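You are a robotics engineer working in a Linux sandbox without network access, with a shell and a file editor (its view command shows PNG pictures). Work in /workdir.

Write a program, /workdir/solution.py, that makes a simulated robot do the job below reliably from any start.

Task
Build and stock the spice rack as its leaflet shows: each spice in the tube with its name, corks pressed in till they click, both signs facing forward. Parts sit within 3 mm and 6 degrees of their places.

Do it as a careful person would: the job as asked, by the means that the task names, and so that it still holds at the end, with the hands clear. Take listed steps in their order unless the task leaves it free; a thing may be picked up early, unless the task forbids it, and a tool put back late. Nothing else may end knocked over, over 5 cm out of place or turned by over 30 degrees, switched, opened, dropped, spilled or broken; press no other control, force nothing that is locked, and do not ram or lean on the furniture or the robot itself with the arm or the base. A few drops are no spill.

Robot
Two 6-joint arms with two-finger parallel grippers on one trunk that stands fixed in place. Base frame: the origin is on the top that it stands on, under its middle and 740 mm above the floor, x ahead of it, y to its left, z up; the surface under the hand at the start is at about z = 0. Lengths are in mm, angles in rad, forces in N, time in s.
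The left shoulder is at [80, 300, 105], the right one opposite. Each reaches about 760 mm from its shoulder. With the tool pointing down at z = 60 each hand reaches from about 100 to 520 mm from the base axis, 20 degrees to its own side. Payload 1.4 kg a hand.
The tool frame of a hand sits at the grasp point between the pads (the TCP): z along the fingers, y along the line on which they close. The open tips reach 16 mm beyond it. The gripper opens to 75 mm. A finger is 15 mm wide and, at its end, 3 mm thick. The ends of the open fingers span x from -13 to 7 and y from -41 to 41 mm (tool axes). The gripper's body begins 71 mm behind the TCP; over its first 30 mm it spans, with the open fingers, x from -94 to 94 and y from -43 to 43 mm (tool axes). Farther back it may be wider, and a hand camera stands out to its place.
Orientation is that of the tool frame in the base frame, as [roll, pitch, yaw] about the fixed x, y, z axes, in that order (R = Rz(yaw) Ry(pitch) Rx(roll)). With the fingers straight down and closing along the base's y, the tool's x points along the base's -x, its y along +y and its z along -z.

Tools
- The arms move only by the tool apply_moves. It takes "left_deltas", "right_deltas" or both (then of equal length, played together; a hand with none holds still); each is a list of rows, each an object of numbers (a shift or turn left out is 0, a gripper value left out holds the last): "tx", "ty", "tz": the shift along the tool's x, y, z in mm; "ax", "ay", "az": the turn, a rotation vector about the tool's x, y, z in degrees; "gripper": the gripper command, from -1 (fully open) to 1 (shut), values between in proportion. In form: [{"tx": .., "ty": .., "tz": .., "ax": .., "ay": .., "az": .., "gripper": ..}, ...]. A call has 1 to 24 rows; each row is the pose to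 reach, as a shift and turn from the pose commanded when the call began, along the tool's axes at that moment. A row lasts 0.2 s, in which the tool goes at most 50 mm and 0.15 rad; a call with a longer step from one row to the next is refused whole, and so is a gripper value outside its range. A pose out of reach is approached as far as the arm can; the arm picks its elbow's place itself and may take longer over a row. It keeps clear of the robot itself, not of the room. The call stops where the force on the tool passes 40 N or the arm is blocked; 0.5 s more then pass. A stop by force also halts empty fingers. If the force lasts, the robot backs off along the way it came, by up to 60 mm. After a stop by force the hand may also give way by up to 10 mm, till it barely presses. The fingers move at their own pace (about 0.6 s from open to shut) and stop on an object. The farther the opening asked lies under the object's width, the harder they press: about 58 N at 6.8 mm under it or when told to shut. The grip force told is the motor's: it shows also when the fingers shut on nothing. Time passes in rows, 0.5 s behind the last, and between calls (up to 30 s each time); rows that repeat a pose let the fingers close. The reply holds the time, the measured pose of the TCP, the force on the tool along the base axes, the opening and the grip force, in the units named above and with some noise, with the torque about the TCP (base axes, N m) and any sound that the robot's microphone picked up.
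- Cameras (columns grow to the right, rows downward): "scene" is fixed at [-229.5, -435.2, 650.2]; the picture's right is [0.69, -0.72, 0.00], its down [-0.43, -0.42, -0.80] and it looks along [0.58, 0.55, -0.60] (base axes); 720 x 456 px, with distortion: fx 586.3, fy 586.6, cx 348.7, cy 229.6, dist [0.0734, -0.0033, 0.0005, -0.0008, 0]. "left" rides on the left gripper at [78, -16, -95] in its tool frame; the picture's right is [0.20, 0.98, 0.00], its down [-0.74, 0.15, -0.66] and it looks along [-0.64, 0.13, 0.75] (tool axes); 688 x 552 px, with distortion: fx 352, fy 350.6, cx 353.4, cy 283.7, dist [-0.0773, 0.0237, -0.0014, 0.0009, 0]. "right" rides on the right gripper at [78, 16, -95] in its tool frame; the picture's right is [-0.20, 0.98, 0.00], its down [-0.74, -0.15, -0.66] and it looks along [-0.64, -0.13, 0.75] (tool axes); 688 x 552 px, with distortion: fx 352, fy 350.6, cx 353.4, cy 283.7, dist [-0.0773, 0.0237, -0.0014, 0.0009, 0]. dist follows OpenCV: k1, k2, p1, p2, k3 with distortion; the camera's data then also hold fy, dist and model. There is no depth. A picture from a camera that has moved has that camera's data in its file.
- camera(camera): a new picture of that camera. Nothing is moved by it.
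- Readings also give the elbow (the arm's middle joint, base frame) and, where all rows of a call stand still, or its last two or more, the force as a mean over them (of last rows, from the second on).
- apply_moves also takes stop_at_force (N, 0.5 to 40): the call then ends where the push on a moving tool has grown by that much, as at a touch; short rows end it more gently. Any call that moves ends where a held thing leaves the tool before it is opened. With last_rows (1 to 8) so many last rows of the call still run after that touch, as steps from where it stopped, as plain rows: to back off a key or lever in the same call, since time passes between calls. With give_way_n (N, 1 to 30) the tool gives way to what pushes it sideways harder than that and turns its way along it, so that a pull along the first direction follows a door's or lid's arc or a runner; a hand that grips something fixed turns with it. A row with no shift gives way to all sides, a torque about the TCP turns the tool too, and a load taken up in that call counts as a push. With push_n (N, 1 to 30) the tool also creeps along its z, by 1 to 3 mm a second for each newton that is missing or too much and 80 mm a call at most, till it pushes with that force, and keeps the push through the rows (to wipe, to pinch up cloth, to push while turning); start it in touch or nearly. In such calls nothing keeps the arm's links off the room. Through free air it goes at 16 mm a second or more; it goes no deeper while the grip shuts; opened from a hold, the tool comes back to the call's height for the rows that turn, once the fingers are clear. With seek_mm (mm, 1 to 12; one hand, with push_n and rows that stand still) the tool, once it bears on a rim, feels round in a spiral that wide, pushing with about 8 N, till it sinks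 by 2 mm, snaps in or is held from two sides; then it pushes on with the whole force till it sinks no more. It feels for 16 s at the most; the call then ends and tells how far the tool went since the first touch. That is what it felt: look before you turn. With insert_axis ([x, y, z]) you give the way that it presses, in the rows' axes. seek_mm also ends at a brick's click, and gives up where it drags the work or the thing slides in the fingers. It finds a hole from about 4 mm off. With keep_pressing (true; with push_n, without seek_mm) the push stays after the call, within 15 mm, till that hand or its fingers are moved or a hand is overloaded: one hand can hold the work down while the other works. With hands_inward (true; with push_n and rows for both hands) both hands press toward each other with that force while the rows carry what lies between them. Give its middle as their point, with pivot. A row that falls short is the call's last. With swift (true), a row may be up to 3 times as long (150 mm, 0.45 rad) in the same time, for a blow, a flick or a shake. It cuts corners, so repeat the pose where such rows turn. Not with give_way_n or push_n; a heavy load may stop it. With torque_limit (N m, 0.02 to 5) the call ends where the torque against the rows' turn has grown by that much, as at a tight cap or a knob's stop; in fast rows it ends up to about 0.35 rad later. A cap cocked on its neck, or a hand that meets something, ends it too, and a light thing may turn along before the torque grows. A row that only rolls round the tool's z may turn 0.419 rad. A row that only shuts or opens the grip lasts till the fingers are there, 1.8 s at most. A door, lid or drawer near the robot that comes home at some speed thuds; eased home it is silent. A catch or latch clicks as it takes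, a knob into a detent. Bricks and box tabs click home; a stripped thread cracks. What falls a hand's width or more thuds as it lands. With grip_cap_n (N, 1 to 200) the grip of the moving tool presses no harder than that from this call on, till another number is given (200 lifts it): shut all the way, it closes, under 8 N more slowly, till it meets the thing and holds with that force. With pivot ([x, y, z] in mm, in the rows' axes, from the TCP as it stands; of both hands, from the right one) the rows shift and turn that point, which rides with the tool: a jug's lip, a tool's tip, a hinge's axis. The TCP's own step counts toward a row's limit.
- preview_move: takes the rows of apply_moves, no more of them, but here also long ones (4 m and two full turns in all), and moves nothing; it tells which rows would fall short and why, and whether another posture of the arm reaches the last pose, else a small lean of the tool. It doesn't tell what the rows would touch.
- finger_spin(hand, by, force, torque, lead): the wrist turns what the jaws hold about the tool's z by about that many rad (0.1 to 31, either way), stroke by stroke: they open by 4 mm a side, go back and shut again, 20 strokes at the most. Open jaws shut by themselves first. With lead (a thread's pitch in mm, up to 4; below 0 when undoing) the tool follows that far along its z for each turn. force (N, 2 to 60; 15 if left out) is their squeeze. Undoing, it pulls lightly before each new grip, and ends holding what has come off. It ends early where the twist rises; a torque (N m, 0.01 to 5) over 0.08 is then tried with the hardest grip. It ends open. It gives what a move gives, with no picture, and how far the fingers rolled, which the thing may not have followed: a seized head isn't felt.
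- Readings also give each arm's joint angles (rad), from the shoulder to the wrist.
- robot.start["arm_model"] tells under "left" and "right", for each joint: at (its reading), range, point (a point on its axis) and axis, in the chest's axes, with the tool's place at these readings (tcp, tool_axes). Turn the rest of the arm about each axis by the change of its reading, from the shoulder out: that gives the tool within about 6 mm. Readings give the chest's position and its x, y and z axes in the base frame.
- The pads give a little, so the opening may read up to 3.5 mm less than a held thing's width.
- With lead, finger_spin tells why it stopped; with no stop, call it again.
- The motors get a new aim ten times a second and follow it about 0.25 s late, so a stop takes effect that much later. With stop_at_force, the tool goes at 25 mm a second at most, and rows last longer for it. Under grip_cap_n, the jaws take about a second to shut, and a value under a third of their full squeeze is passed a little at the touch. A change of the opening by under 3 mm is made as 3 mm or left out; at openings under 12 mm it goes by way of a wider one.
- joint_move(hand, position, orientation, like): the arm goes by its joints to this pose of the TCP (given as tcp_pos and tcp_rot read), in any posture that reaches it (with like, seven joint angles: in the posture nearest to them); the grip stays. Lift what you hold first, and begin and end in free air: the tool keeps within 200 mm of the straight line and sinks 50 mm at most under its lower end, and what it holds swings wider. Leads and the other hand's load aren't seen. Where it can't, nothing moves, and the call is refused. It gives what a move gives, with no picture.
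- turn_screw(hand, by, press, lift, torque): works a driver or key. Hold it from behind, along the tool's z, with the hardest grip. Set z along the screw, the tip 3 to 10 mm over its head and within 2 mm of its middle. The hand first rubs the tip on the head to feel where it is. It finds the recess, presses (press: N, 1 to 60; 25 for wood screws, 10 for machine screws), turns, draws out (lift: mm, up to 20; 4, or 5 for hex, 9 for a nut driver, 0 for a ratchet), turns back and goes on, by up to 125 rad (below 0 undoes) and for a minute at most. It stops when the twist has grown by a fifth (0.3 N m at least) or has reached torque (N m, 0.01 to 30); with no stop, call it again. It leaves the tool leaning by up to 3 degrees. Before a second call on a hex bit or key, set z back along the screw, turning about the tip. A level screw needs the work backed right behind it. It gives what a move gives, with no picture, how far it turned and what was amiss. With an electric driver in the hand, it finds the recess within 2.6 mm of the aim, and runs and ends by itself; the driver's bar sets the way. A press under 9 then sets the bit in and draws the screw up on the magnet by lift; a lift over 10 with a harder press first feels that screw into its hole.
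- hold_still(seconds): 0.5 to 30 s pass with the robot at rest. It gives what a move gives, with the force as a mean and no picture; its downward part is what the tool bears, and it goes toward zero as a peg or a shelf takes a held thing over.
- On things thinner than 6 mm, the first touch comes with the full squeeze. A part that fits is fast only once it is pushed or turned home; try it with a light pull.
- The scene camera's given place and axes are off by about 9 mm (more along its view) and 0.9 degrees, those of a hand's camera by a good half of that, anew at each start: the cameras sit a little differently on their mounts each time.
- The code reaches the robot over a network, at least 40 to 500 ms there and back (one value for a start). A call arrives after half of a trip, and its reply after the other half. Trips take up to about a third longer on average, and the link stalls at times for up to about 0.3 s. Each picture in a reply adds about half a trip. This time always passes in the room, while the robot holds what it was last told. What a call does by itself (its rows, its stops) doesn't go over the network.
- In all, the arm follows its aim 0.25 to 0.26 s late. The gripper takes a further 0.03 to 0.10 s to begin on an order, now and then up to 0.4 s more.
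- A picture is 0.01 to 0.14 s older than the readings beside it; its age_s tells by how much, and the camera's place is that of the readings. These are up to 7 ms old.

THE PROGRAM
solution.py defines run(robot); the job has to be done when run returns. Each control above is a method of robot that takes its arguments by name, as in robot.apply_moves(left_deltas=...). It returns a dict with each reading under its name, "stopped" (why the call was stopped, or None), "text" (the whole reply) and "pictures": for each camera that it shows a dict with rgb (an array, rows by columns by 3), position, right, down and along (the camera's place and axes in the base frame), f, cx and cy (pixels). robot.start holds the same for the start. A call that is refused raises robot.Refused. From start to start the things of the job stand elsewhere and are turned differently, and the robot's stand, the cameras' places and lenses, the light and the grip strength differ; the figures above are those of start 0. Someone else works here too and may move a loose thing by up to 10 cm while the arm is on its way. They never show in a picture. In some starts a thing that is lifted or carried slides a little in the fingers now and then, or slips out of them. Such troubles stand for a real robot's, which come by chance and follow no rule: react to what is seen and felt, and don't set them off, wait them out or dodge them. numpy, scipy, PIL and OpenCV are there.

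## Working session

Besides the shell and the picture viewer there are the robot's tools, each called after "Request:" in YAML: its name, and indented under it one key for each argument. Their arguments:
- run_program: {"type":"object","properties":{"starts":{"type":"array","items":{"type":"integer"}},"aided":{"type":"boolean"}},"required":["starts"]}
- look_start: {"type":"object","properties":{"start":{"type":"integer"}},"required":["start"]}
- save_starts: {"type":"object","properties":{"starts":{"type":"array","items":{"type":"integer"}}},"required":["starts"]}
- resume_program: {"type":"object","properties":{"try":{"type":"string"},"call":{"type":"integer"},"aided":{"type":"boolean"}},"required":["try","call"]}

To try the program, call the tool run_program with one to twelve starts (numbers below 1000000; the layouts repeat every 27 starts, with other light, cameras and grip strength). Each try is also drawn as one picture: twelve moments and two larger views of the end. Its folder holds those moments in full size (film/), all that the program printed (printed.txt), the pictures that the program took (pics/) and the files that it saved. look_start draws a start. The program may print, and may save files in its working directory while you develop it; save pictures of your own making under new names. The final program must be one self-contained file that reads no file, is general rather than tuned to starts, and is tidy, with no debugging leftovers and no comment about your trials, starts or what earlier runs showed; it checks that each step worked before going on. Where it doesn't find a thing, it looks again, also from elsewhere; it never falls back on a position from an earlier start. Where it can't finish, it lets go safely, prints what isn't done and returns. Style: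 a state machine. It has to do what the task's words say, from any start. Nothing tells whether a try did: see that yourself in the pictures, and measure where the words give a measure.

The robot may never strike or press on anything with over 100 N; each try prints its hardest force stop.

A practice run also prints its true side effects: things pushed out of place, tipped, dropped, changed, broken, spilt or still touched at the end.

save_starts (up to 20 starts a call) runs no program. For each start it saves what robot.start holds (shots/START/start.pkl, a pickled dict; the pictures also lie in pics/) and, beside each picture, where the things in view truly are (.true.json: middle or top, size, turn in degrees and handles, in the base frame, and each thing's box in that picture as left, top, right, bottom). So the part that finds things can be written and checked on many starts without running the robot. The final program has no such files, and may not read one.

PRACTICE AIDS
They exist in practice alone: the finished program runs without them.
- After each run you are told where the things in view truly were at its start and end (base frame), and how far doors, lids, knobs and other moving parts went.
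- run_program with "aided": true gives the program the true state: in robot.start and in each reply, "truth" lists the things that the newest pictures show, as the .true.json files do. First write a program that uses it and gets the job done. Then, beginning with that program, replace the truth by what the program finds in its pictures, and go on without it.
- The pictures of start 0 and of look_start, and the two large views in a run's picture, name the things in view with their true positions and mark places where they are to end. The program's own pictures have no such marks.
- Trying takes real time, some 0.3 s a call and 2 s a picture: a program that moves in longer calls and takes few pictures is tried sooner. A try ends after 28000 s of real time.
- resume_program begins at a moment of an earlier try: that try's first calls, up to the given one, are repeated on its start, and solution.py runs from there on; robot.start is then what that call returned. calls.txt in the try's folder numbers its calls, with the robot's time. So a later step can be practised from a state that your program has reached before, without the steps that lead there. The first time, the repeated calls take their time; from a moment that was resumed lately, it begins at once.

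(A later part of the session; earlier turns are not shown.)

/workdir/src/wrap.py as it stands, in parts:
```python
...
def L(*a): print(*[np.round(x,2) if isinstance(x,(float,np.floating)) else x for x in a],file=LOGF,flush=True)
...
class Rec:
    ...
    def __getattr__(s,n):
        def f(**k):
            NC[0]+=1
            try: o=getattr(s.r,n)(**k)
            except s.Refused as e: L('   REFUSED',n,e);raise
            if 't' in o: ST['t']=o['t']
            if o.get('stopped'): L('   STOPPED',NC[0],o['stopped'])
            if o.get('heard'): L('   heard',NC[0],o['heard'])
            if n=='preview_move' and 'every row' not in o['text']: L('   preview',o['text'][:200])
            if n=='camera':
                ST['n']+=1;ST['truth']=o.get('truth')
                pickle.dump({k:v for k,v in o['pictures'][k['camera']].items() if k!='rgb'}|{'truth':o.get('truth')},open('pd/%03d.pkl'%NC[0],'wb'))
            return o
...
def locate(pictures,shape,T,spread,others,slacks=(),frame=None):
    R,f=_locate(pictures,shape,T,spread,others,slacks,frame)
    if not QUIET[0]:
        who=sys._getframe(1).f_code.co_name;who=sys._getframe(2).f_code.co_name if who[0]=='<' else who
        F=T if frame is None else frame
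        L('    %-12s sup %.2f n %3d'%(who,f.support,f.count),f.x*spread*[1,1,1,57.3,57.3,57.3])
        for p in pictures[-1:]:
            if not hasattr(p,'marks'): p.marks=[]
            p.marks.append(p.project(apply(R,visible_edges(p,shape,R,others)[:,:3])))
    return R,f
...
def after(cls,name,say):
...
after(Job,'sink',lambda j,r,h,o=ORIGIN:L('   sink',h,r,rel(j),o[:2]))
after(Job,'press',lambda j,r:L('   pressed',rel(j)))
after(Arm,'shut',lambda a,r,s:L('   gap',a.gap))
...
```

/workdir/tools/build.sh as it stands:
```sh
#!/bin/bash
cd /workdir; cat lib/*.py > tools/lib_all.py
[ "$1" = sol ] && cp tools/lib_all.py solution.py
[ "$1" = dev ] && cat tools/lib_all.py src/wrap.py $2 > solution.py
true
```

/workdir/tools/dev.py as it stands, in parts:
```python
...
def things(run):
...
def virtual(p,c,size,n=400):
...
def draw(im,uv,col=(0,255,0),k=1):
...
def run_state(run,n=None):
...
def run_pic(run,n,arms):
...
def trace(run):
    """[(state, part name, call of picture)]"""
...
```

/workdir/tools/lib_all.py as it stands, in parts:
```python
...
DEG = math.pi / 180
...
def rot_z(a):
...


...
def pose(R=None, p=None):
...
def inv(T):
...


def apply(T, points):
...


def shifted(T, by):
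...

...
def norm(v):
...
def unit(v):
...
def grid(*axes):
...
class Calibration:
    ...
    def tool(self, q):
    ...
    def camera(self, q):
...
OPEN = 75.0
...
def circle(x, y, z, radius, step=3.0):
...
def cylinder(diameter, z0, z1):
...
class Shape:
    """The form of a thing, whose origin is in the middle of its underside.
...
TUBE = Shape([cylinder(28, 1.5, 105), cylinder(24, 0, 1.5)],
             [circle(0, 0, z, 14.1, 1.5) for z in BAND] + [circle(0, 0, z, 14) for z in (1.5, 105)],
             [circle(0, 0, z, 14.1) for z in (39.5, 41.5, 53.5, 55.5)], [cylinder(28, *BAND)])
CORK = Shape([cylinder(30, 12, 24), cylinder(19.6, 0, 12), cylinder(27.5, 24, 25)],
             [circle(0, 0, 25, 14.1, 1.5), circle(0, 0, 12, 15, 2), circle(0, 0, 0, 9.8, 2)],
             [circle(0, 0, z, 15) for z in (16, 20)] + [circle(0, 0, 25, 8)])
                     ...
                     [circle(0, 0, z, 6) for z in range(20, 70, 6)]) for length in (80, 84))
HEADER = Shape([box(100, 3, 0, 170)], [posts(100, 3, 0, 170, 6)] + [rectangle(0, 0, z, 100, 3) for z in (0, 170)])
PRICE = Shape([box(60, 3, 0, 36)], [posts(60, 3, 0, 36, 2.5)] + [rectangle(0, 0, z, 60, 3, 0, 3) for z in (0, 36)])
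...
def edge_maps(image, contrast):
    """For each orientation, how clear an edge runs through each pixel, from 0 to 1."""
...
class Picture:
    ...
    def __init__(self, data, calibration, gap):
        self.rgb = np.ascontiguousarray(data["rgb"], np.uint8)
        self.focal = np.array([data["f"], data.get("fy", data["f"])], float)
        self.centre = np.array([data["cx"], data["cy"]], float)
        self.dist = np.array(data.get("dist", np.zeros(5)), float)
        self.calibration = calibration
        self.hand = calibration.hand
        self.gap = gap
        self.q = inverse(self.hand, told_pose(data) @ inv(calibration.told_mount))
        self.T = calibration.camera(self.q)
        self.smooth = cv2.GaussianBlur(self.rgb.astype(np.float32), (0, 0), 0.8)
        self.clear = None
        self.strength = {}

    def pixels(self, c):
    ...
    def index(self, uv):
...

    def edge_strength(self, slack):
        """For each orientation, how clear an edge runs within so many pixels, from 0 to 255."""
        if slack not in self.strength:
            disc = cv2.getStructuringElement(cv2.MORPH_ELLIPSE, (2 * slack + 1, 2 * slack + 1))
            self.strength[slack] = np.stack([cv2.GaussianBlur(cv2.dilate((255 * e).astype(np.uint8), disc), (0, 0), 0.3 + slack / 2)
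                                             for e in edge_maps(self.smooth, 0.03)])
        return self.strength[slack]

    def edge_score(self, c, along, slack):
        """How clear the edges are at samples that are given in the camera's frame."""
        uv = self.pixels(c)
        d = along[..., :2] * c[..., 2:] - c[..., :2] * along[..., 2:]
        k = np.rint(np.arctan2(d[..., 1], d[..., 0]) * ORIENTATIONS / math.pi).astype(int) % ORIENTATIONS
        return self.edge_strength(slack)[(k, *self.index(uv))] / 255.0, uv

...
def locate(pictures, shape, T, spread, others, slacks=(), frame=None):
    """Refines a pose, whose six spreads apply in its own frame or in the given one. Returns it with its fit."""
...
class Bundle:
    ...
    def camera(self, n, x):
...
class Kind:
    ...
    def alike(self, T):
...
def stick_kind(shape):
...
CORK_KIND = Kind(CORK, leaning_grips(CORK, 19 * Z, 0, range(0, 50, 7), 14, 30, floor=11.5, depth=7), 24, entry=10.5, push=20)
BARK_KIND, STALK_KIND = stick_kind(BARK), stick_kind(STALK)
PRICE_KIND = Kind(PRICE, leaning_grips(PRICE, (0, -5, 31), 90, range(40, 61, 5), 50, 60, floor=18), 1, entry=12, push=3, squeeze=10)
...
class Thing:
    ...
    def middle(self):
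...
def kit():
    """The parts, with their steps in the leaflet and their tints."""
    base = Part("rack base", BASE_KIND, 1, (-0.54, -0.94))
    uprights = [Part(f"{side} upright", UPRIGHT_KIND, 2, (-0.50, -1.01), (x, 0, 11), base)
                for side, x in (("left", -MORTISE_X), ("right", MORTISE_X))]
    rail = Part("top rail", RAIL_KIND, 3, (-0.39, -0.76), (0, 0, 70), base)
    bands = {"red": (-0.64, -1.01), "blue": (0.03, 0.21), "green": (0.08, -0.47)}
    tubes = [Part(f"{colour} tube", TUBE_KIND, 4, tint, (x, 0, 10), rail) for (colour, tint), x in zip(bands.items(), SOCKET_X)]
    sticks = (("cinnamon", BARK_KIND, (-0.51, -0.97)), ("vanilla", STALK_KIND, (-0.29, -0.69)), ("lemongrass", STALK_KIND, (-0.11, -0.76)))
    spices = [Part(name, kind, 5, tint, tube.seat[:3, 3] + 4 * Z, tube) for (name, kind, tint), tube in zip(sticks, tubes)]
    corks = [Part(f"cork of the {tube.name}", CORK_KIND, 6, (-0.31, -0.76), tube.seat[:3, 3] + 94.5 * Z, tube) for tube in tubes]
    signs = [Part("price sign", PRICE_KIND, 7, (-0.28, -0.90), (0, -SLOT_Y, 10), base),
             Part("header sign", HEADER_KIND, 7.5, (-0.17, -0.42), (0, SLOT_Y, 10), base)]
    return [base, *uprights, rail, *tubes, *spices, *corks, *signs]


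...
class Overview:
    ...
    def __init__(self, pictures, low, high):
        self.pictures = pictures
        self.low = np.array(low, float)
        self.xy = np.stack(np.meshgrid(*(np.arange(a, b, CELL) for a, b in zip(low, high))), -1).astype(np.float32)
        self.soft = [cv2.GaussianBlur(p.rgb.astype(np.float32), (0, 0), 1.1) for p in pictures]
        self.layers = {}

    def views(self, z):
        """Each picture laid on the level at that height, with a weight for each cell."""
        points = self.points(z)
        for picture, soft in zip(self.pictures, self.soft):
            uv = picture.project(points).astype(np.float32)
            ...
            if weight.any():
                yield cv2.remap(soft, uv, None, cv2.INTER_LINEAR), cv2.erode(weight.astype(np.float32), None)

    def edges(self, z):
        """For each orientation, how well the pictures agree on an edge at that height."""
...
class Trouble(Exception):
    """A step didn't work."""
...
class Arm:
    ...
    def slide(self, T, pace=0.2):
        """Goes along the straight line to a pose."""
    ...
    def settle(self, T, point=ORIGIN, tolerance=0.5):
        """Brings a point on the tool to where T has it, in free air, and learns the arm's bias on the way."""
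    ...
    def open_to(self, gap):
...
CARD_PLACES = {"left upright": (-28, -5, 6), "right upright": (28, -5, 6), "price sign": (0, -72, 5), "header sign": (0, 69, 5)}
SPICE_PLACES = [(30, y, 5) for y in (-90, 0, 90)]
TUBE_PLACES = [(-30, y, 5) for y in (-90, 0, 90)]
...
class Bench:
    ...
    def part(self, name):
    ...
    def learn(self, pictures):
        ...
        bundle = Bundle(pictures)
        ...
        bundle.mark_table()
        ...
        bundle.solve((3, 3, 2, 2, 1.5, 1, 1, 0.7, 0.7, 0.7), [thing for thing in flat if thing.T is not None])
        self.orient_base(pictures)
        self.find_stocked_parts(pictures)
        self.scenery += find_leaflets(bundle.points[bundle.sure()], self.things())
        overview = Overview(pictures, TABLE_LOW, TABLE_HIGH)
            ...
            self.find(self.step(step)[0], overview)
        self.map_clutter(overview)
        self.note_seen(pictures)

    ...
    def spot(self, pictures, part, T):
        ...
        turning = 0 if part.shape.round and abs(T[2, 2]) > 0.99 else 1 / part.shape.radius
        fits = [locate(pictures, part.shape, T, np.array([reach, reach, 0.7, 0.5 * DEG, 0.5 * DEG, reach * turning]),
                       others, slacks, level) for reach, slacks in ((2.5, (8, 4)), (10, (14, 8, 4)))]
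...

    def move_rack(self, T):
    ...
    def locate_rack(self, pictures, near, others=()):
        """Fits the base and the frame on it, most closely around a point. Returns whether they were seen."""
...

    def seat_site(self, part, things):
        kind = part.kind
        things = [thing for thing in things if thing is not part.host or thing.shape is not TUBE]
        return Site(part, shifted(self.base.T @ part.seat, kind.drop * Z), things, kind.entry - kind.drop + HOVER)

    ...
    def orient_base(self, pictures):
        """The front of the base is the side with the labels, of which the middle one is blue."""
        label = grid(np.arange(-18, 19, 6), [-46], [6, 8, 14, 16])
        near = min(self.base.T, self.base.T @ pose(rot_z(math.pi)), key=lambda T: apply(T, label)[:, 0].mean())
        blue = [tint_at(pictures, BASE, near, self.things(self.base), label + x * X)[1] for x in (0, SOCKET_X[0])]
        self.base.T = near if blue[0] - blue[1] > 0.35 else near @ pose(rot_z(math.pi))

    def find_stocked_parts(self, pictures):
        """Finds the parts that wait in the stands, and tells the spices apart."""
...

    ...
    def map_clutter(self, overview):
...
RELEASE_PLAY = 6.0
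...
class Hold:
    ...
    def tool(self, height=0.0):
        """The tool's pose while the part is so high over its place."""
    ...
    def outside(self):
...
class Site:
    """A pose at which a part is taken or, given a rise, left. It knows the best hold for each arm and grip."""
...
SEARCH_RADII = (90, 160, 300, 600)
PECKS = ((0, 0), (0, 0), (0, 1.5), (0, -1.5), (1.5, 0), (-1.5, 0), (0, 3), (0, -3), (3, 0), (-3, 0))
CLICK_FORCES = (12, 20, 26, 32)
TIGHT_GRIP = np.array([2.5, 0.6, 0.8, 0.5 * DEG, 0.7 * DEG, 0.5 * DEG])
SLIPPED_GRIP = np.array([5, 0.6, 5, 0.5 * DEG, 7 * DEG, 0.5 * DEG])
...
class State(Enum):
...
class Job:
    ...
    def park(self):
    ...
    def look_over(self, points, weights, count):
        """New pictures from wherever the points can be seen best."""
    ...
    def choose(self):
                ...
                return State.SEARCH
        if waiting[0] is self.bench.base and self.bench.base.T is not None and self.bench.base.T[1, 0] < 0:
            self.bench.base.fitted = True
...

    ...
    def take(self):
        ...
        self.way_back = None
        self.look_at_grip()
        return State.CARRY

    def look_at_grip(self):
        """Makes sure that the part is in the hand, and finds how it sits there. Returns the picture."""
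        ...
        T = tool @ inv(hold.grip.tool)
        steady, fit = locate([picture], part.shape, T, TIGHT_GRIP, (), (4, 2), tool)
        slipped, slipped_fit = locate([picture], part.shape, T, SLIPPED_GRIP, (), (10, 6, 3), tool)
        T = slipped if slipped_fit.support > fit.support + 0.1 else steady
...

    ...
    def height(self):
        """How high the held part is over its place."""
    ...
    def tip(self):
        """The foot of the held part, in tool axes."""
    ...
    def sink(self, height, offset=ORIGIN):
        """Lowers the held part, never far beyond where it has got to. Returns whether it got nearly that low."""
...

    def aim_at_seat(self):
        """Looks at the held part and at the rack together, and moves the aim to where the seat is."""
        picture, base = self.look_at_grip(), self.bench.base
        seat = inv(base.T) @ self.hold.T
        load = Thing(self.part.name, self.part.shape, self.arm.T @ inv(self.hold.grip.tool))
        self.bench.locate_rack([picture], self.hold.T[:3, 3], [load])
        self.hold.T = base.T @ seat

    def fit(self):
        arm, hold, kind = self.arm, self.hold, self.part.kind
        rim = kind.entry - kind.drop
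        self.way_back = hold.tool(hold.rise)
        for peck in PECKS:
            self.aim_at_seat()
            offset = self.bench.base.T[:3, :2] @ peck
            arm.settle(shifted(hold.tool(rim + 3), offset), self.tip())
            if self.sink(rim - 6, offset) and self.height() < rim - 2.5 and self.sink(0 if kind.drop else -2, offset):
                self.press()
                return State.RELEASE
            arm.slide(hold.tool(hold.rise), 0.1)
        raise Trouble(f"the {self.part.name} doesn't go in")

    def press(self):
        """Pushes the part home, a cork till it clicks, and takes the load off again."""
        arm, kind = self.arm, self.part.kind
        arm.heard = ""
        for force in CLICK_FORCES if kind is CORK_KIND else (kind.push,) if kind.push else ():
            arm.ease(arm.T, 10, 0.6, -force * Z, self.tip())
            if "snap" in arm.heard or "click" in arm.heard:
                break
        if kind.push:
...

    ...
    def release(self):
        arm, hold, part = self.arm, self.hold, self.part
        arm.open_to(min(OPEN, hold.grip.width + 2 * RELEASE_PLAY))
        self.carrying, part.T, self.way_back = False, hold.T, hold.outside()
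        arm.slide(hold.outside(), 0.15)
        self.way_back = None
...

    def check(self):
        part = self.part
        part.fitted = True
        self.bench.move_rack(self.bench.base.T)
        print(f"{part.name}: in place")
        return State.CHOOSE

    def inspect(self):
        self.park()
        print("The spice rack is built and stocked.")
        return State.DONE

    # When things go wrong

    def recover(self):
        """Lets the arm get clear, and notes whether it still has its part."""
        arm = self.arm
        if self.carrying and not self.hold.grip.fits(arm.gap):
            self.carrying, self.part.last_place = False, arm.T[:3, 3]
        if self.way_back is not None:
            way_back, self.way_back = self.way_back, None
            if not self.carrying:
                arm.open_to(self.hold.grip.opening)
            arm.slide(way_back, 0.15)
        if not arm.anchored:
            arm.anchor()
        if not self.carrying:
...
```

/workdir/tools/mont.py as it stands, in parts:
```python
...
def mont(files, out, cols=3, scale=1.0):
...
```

```bash
cd /workdir; for r in 013_start40 013_start51; do awk '/^REACH/{n=$5" "$6; k=0} /look_at_grip/{k++; if(k<=2) print n, $0}' runs/$r/trace.txt | grep -v cork | sed 's/look_at_grip//' | paste - - | tr -s ' \t' ' ' | cut -c1-170; done
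cat > tools/rimfit.py <<'E'
from dev import *
ims=[]
for run in ('013_start51','013_start40'):
    T=trace(run)
    for name in ('cinnamon','vanilla'):
        n=[x[2] for x in T if x[0]=='FIT' and x[1]==name][0];arms,B=run_state(run,n);p=run_pic(run,n,arms);B.locate_rack([p],B.base.T[:3,3]);t=B.part(name).host
        im,to=virtual(p,apply(t.T,100*Z),26,400)
        for r in (14,12,11): draw(im,to(apply(t.T,circle(0,0,105,r,4)[:,:3])))
        ims.append(Image.fromarray(im))
    n=[x[2] for x in T if x[0]=='FIT' and x[1]=='price sign'][0];p=run_pic(run,n,arms);tool=p.T@inv(p.calibration.mount)
    ims.append(Image.open(f'runs/{run}/mk/{n}.jpg').crop((194,120,494,420)).resize((400,400),Image.LANCZOS))
mont(ims,'view/a.png',3)
E
tools/py tools/rimfit.py
```

```text
left upright sup 0.60 n 56 [-1.2 0.6 -0. 0. 0. 0.3] left upright sup 0.64 n 56 [-2. 0.5 0.2 0.1 3.6 0.2]
right upright sup 0.68 n 57 [ 0.3 -0.4 -0.3 -0.2 0.1 -0.1] right upright sup 0.68 n 55 [ 1.1 -0.1 -3.2 -0.2 1.1 -0. ]
top rail sup 0.78 n 169 [ 0.3 0.2 -0.6 0.2 -0.3 -0.1] top rail sup 0.78 n 169 [ 0.3 0.2 -0.7 0.2 -0.3 -0.1]
red tube sup 0.78 n 140 [-0.5 -0. -0.2 0.5 -0.3 -0.2] red tube sup 0.83 n 139 [ 1. 0. -3.1 0.6 -1.1 -0.2]
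blue tube sup 0.85 n 139 [-0.7 -0. -0. 0.3 -0.3 -0.1] blue tube sup 0.86 n 139 [-0.6 -0. -0.2 0.3 -0.4 -0.1]
green tube sup 0.81 n 114 [-0.1 -0.1 -0.6 0. 0.3 -0.1] green tube sup 0.84 n 114 [ 0.1 0.1 -1.6 0.1 -0.5 -0.2]
cinnamon l21(0.1,0.1) sup 0.82 n 55 [ 0.5 0.2 -0. -0.2 0.1 0.1] cinnamon l21(0.1,0.1) sup 0.81 n 57 [ 0. 0.2 1.3 -0. 2.6 0. ]
vanilla l21(0.1,0.2) sup 0.42 n 57 [ 2. 0.6 0.1 0. 0.1 -0. ] vanilla l21(0.1,0.2) sup 0.43 n 55 [-2.5 -0.3 1.8 0. 3.9 -0. ]
lemongrass l21(0.4,0.1) sup 0.91 n 56 [ 0.1 0.4 -0.2 -0.1 0.2 0. ] lemongrass l21(0.4,0.1) sup 0.89 n 55 [-0.3 0.4 -1.7 -0. 0.8 0. ]
price sign sup 0.94 n 70 [-0.7 0.1 -0.1 0.2 -0. -0.3] price sign sup 0.95 n 69 [-0.5 0.1 -0.2 0.2 -0.5 -0.3]
header sign sup 0.92 n 37 [ 1. 0.2 -0.1 0.2 0.1 0.2] header sign sup 0.95 n 35 [ 1.2 0.1 -1.5 0.2 0.6 0.1]
left upright sup 0.64 n 53 [-0.6 0.2 -0. -0. 0. 0. ] left upright sup 0.68 n 52 [-0.7 0.1 0.1 0. 1.7 -0. ]
right upright sup 0.60 n 53 [-0.8 0.1 -0. -0. -0.1 -0. ] right upright sup 0.63 n 53 [-0.9 0.1 -0.3 -0.1 0.7 -0. ]
top rail sup 0.77 n 180 [-0.3 0.3 -0.4 0.1 -0.1 -0.4] top rail sup 0.77 n 180 [-0.3 0.3 -0.5 0.1 -0.1 -0.4]
blue tube sup 0.83 n 141 [-0.3 0.1 0.1 -0.1 -0.1 0. ] blue tube sup 0.83 n 140 [-0.3 0.1 0.1 -0.1 -0.1 0. ]
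green tube sup 0.79 n 142 [-0.5 -0. -0.2 -0.4 -0.3 0.1] green tube sup 0.83 n 142 [ 0.4 -0.1 -1.7 -0.4 -0.8 0.2]
red tube sup 0.56 n 113 [ 5.3 0.9 0.5 -0.2 -0.4 0.6] red tube sup 0.75 n 111 [ 1.5 0.7 -13.8 -0.2 -1.3 0.5]
cinnamon l21(0.1,0.1) sup 0.86 n 54 [-0.6 0.1 0.2 -0.3 -0.2 0.1] cinnamon l21(0.1,0.1) sup 0.81 n 55 [-1.5 0.1 1.7 0. 3.3 -0. ]
vanilla l21(0.1,0.1) sup 0.51 n 56 [-0.1 -0.4 0. 0.2 0.1 -0.1] vanilla l21(0.1,0.1) sup 0.52 n 55 [-1.9 -0.3 -0.1 0.2 1.7 -0.1]
lemongrass l21(0.3,0.3) sup 0.82 n 54 [-1. 0.3 -0.1 -0.1 -0.1 0. ] lemongrass l21(0.3,0.3) sup 0.69 n 55 [-1.1 0.1 -0.5 0.1 3.4 -0.1]
price sign sup 0.96 n 70 [ 0.1 0.4 0.7 -0.1 -0.1 0.1] price sign sup 0.96 n 70 [-0.1 0.3 1. -0.1 0.2 0.1]
header sign sup 0.86 n 36 [-0.5 0.2 0.1 -0.2 0. -0.3] header sign sup 0.86 n 35 [-0.9 0. 1.6 -0.2 0.7 -0.3]
```

View /workdir/view/a.png

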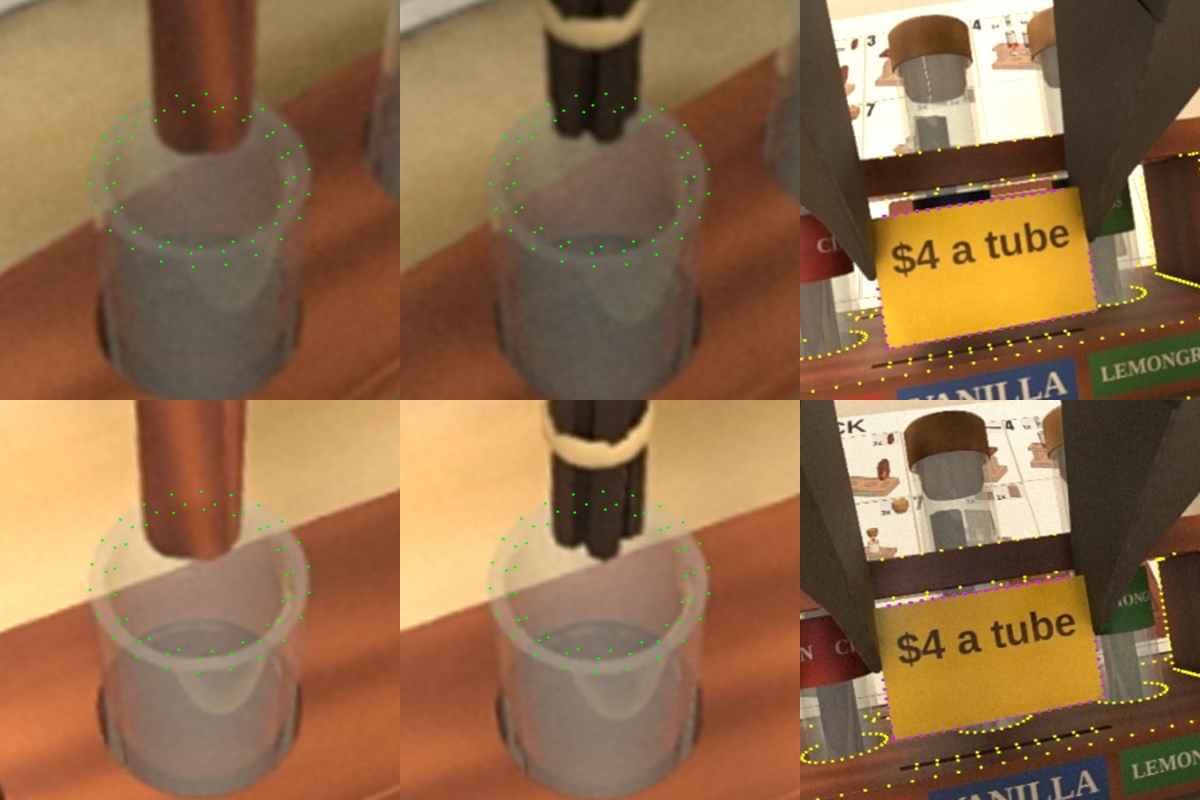

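```bash
cd /workdir; tools/py - <<'E'
from dev import *
ims=[]
for run in ('013_start51','013_start40'):
    for st,name,n in trace(run):
        if name!='vanilla': continue
        arms,B=run_state(run,n);p=run_pic(run,n,arms);tool=p.T@inv(p.calibration.mount);T0=B.part(name).T if st=='REACH' else tool@inv(STALK_KIND.grips[3].tool);o=''
        for r in (4.6,5,5.4,6):
            S=Shape([cylinder(2*r,0,84)],[circle(0,0,z,r,2) for z in (0,84)])
            T,f=locate([p],S,T0,np.array([2.5,2.5,1,.5*DEG,.5*DEG,0]),B.things(B.part(name)),(8,4),pose(None,apply(T0,60*Z)));o+=' %.2f'%f.support
            if r==5: K=T
        print(st,o)
        if st!='GRASP':
            im,to=virtual(p,apply(K,42*Z),45,500)
            for z in range(0,85,10): draw(im,to(apply(K,circle(0,0,z,6,3)[:,:3])),(0,255,0) if z%50 else (255,0,255))
            ims.append(Image.fromarray(im[:,130:370]))
mont(ims,'view/a.png',4)
E
```

```text
REACH  0.56 0.65 0.72 0.47
GRASP  0.63 0.71 0.69 0.52
FIT  0.61 0.66 0.75 0.39
REACH  0.68 0.71 0.73 0.49
GRASP  0.55 0.58 0.78 0.47
FIT  0.53 0.61 0.79 0.45
```

View /workdir/view/a.png

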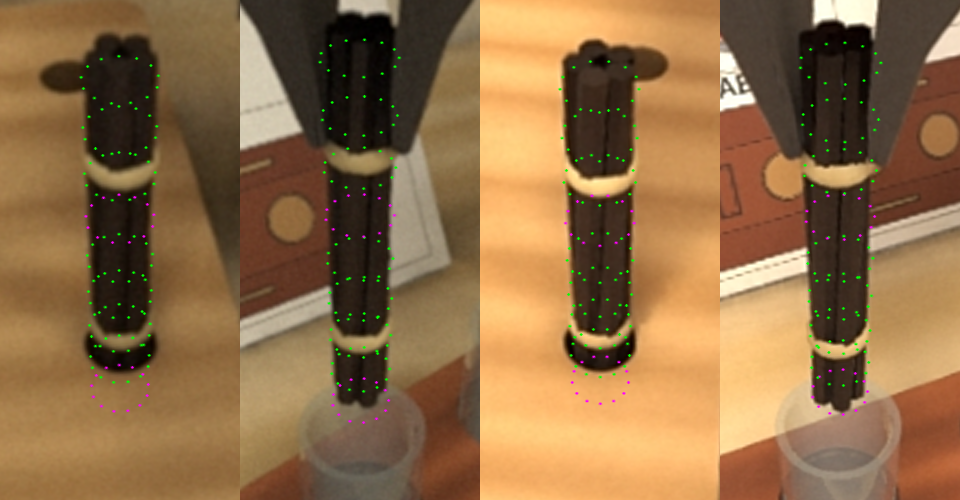

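```bash
cd /workdir; cat > tools/ed.py <<'E'
def sub(f,a,b,n=1):
    f=f if '/' in f else __import__('glob').glob(f'/workdir/lib/{f}*.py')[0]
    s=open(f).read(); assert s.count(a)>=1,(f,a); open(f,'w').write(s.replace(a,b,n))
def cut(f,a,b,new):
    """replace from the start of a up to (not including) b"""
    f=f if '/' in f else __import__('glob').glob(f'/workdir/lib/{f}*.py')[0]
    s=open(f).read(); i=s.index(a); j=s.index(b,i+1) if b else len(s); open(f,'w').write(s[:i]+new+s[j:])
E
tools/py - <<'E'
from ed import *
cut('30','CORK = Shape','HEADER = ','''CORK = Shape([cylinder(29.8, 10.5, 23.4), cylinder(20, 0, 10.5), cylinder(26.6, 23.4, 25)],
             [circle(0, 0, z, radius, 1.7) for z, radius in ((25, 13.55), (23.4, 15), (10.5, 14.7), (0, 10))],
             [circle(0, 0, z, 15) for z in (15, 20)] + [circle(0, 0, 25, 8)])
BARK, STALK, PODS = (Shape([cylinder(2 * radius, 0, length)],
                           [circle(0, 0, z, radius, 2) for z in (0, length)] + [circle(0, 0, z, 5.8, 2) for z in ties],
                           [circle(0, 0, z, radius) for z in (28, 34, 40, 46, 52, 72, 77)])
                     for radius, length, ties in ((6, 80, ()), (6, 84, ()), (5.3, 84, (18.5, 21.5, 60.5, 63.5))))
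''')
sub('30','[circle(0, 0, z, 14) for z in (1.5, 105)],','[circle(0, 0, z, 14) for z in (1.5, 105)] + [circle(0, 0, 105.3, 12)],')
sub('60','BARK_KIND, STALK_KIND = stick_kind(BARK), stick_kind(STALK)','BARK_KIND, PODS_KIND, STALK_KIND = map(stick_kind, (BARK, PODS, STALK))')
sub('60','("vanilla", STALK_KIND','("vanilla", PODS_KIND')
# memory
sub('40','''        self.clear = None
        self.strength = {}
''','''        self.clear = None
''')
cut('40','    def edge_strength','    def edge_score','''    @functools.lru_cache(24)
    def edge_strength(self, slack):
        """For each orientation, how clear an edge runs within so many pixels, from 0 to 255."""
        disc = cv2.getStructuringElement(cv2.MORPH_ELLIPSE, (2 * slack + 1, 2 * slack + 1))
        return np.stack([cv2.GaussianBlur(cv2.dilate((255 * e).astype(np.uint8), disc), (0, 0), 0.3 + slack / 2)
                         for e in edge_maps(self.smooth, 0.03)])

''')
sub('65','cv2.GaussianBlur(p.rgb.astype(np.float32), (0, 0), 1.1) for p','cv2.GaussianBlur(p.rgb, (0, 0), 1.1) for p')
sub('65','yield cv2.remap(soft, uv, None, cv2.INTER_LINEAR), ','yield cv2.remap(soft.astype(np.float32), uv, None, cv2.INTER_LINEAR), ')
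# bench
sub('75','np.array([reach, reach, 0.7, 0.5 * DEG','np.array([reach, reach, 2.5, 0.5 * DEG')
sub('75','''        self.orient_base(pictures)
        self.find_stocked_parts''','''        self.find_stocked_parts''')
sub('75','''        self.map_clutter(overview)
''','''        self.orient_base(pictures)
        self.map_clutter(overview)
''')
sub('75','''    def seat_site(self, part, things):
        kind = part.kind
''','''    def tube_sway(self, pictures, tube, others):
        """How far the mouth of a tube in the rack is off its place."""
        T, fit = locate(pictures, TUBE, tube.T, np.array([0.5, 0.5, 0.2, 0.8 * DEG, 0.8 * DEG, 0]), [*self.things(tube), *others], (4, 2))
        return (apply(T, TUBE.height * Z) - apply(tube.T, TUBE.height * Z)) * [1, 1, 0] * (fit.support > 0.3)

    def sits(self, pictures, part):
        """Whether the pictures show a part in its seat."""
        loose = part.host.shape is TUBE and part.shape is not CORK
        spread = np.array([3, 3, 1.5, 3 * DEG, 3 * DEG, 0] if loose else [1, 1, 2.5, 1.5 * DEG, 1.5 * DEG, 0])
        T, fit = locate(pictures, part.shape, part.T, spread, self.things(part), (6, 3))
        return True

    def seat_site(self, part, things):
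        """Where a part has to go. For the base that is where it lies, but turned round."""
        kind = part.kind
        if part is self.base:
            return Site(part, part.T @ pose(rot_z(math.pi)), things, 20)
''')
sub('90','''PECKS = ((0, 0), (0, 0), (0, 1.5), (0, -1.5), (1.5, 0), (-1.5, 0), (0, 3), (0, -3), (3, 0), (-3, 0))''',
'''PECKS = 1.3 * np.array([(0, 0), (-1, 0), (1, 0), (-2, 0), (2, 0), (0, 1), (0, -1), (-1, 1), (1, -1), (-1, -1), (1, 1),
                        (-3, 0), (3, 0), (0, 2), (0, -2)])''')
sub('90','TIGHT_GRIP = np.array([2.5, 0.6, 0.8,','TIGHT_GRIP = np.array([2.5, 0.6, 1.2,')
cut('90','    def aim_at_seat','    def press','''    def aim_at_seat(self):
        """Looks at the held part and at the rack together, and moves the aim to where the seat is."""
        bench, hold, part = self.bench, self.hold, self.part
        picture = self.look_at_grip()
        load = Thing(part.name, part.shape, self.arm.T @ inv(hold.grip.tool))
        bench.locate_rack([picture], hold.T[:3, 3], [load])
        hold.T = shifted(min(part.kind.alike(bench.base.T @ part.seat), key=lambda T: norm(T[:3, 0] - hold.T[:3, 0])),
                         part.kind.drop * Z)
        if part.host.shape is TUBE:
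            hold.T = shifted(hold.T, bench.tube_sway([picture], part.host, [load]))

    def fit(self):
        """Puts the part into its seat. Where it meets the rim, it tries beside that, mostly along the line of sight."""
        arm, hold, kind = self.arm, self.hold, self.part.kind
        rim = kind.entry - kind.drop
        self.way_back = hold.tool(hold.rise)
        for along, across in PECKS:
            self.aim_at_seat()
            ahead = unit((hold.T[:3, 3] - arm.calibration.camera(arm.q)[:3, 3]) * [1, 1, 0])
            offset = along * ahead + across * np.cross(Z, ahead)
            arm.settle(shifted(hold.tool(rim + 3), offset), self.tip())
            if self.sink(rim - 6, offset) and self.height() < rim - 2.5 and self.sink(0 if kind.drop else -2, offset):
                self.press()
                self.aim_at_seat()
                if self.height() < 4:
                    return State.RELEASE
            arm.slide(hold.tool(hold.rise), 0.1)
        raise Trouble(f"the {self.part.name} doesn't go in")

''')
sub('90','''        steady, fit = locate([picture], part.shape, T, TIGHT_GRIP, (), (4, 2), tool)
        slipped, slipped_fit = locate([picture], part.shape, T, SLIPPED_GRIP, (), (10, 6, 3), tool)''','''        others = self.bench.things()
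        steady, fit = locate([picture], part.shape, T, TIGHT_GRIP, others, (4, 2), tool)
        slipped, slipped_fit = locate([picture], part.shape, T, SLIPPED_GRIP, others, (10, 6, 3), tool)''')
sub('90','''        arm.open_to(min(OPEN, hold.grip.width + 2 * RELEASE_PLAY))
        self.carrying, part.T, self.way_back = False, hold.T, hold.outside()
''','''        if part.shape is HEADER:
            arm.settle(hold.tool(self.height()))
        arm.open_to(min(OPEN, hold.grip.width + 2 * RELEASE_PLAY))
        self.carrying, part.T, self.way_back = False, hold.T, hold.outside()
''')
cut('90','    def check(self)','    # When things go wrong','''    def check(self):
        bench, part = self.bench, self.part
        part.fitted = True
        bench.move_rack(bench.base.T)
        pictures = [self.arm.picture()]
        bench.locate_rack(pictures, part.T[:3, 3])
        if part is bench.base:
            bench.orient_base(self.look_over(apply(part.T, LABEL), np.ones(len(LABEL)), 2))
            part.fitted = bench.faces_forward()
        else:
            bench.sits(pictures, part)
        print(f"{part.name}: in place")
        return State.CHOOSE

    def inspect(self):
        bench = self.bench
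        points = np.vstack([apply(part.T, part.shape.edges[::8, :3]) for part in bench.parts])
        for picture in self.look_over(points, np.ones(len(points)), 3):
            bench.locate_rack([picture], bench.base.middle())
            for part in bench.parts[1:]:
                bench.sits([picture], part)
        self.park()
        print("The spice rack is built and stocked.")
        return State.DONE

''')
sub('90','''self.bench.base.T is not None and self.bench.base.T[1, 0] < 0:''','''self.bench.base.T is not None and self.bench.faces_forward():''')
sub('75','''        label = grid(np.arange(-18, 19, 6), [-46], [6, 8, 14, 16])
''','')
sub('75','apply(T, label)','apply(T, LABEL)');sub('75','label + x * X','LABEL + x * X')
sub('75','SPICE_PLACES =','LABEL = grid(np.arange(-18, 19, 6), [-46.5], [6, 8, 14, 16])\nSPICE_PLACES =')
sub('75','''    def find_stocked_parts''','''    def faces_forward(self):
        return self.base.T[0, 1] > 0

    def find_stocked_parts''')
sub('/workdir/src/wrap.py',"after(Job,'press'","after(Bench,'tube_sway',lambda b,r,*a:L('   sway',r))\nafter(Job,'press'")
sub('/workdir/src/wrap.py',"L('    %-12s sup %.2f n %3d'%(who,f.support,f.count),","L('    %-12s sup %.2f n %3d'%(who+(':'+sys._getframe(1).f_locals['part'].name if who=='sits' else ''),f.support,f.count),")
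sub('/workdir/src/wrap.py',"            if o.get('heard'): L('   heard',NC[0],o['heard'])","            if o.get('heard'): L('   heard',NC[0],o['heard'],sys._getframe(3).f_locals.get('force',''))")
E
tools/build.sh dev; python -c "import solution"; rm -rf __pycache__
nohup bash -c 'while true; do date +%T; free -m | sed -n 2p; ps -eo rss,pcpu,args --sort=-rss | head -4 | cut -c1-100; sleep 30; done' > /tmp/mon.txt 2>&1 &
```

```text
(no output)
```

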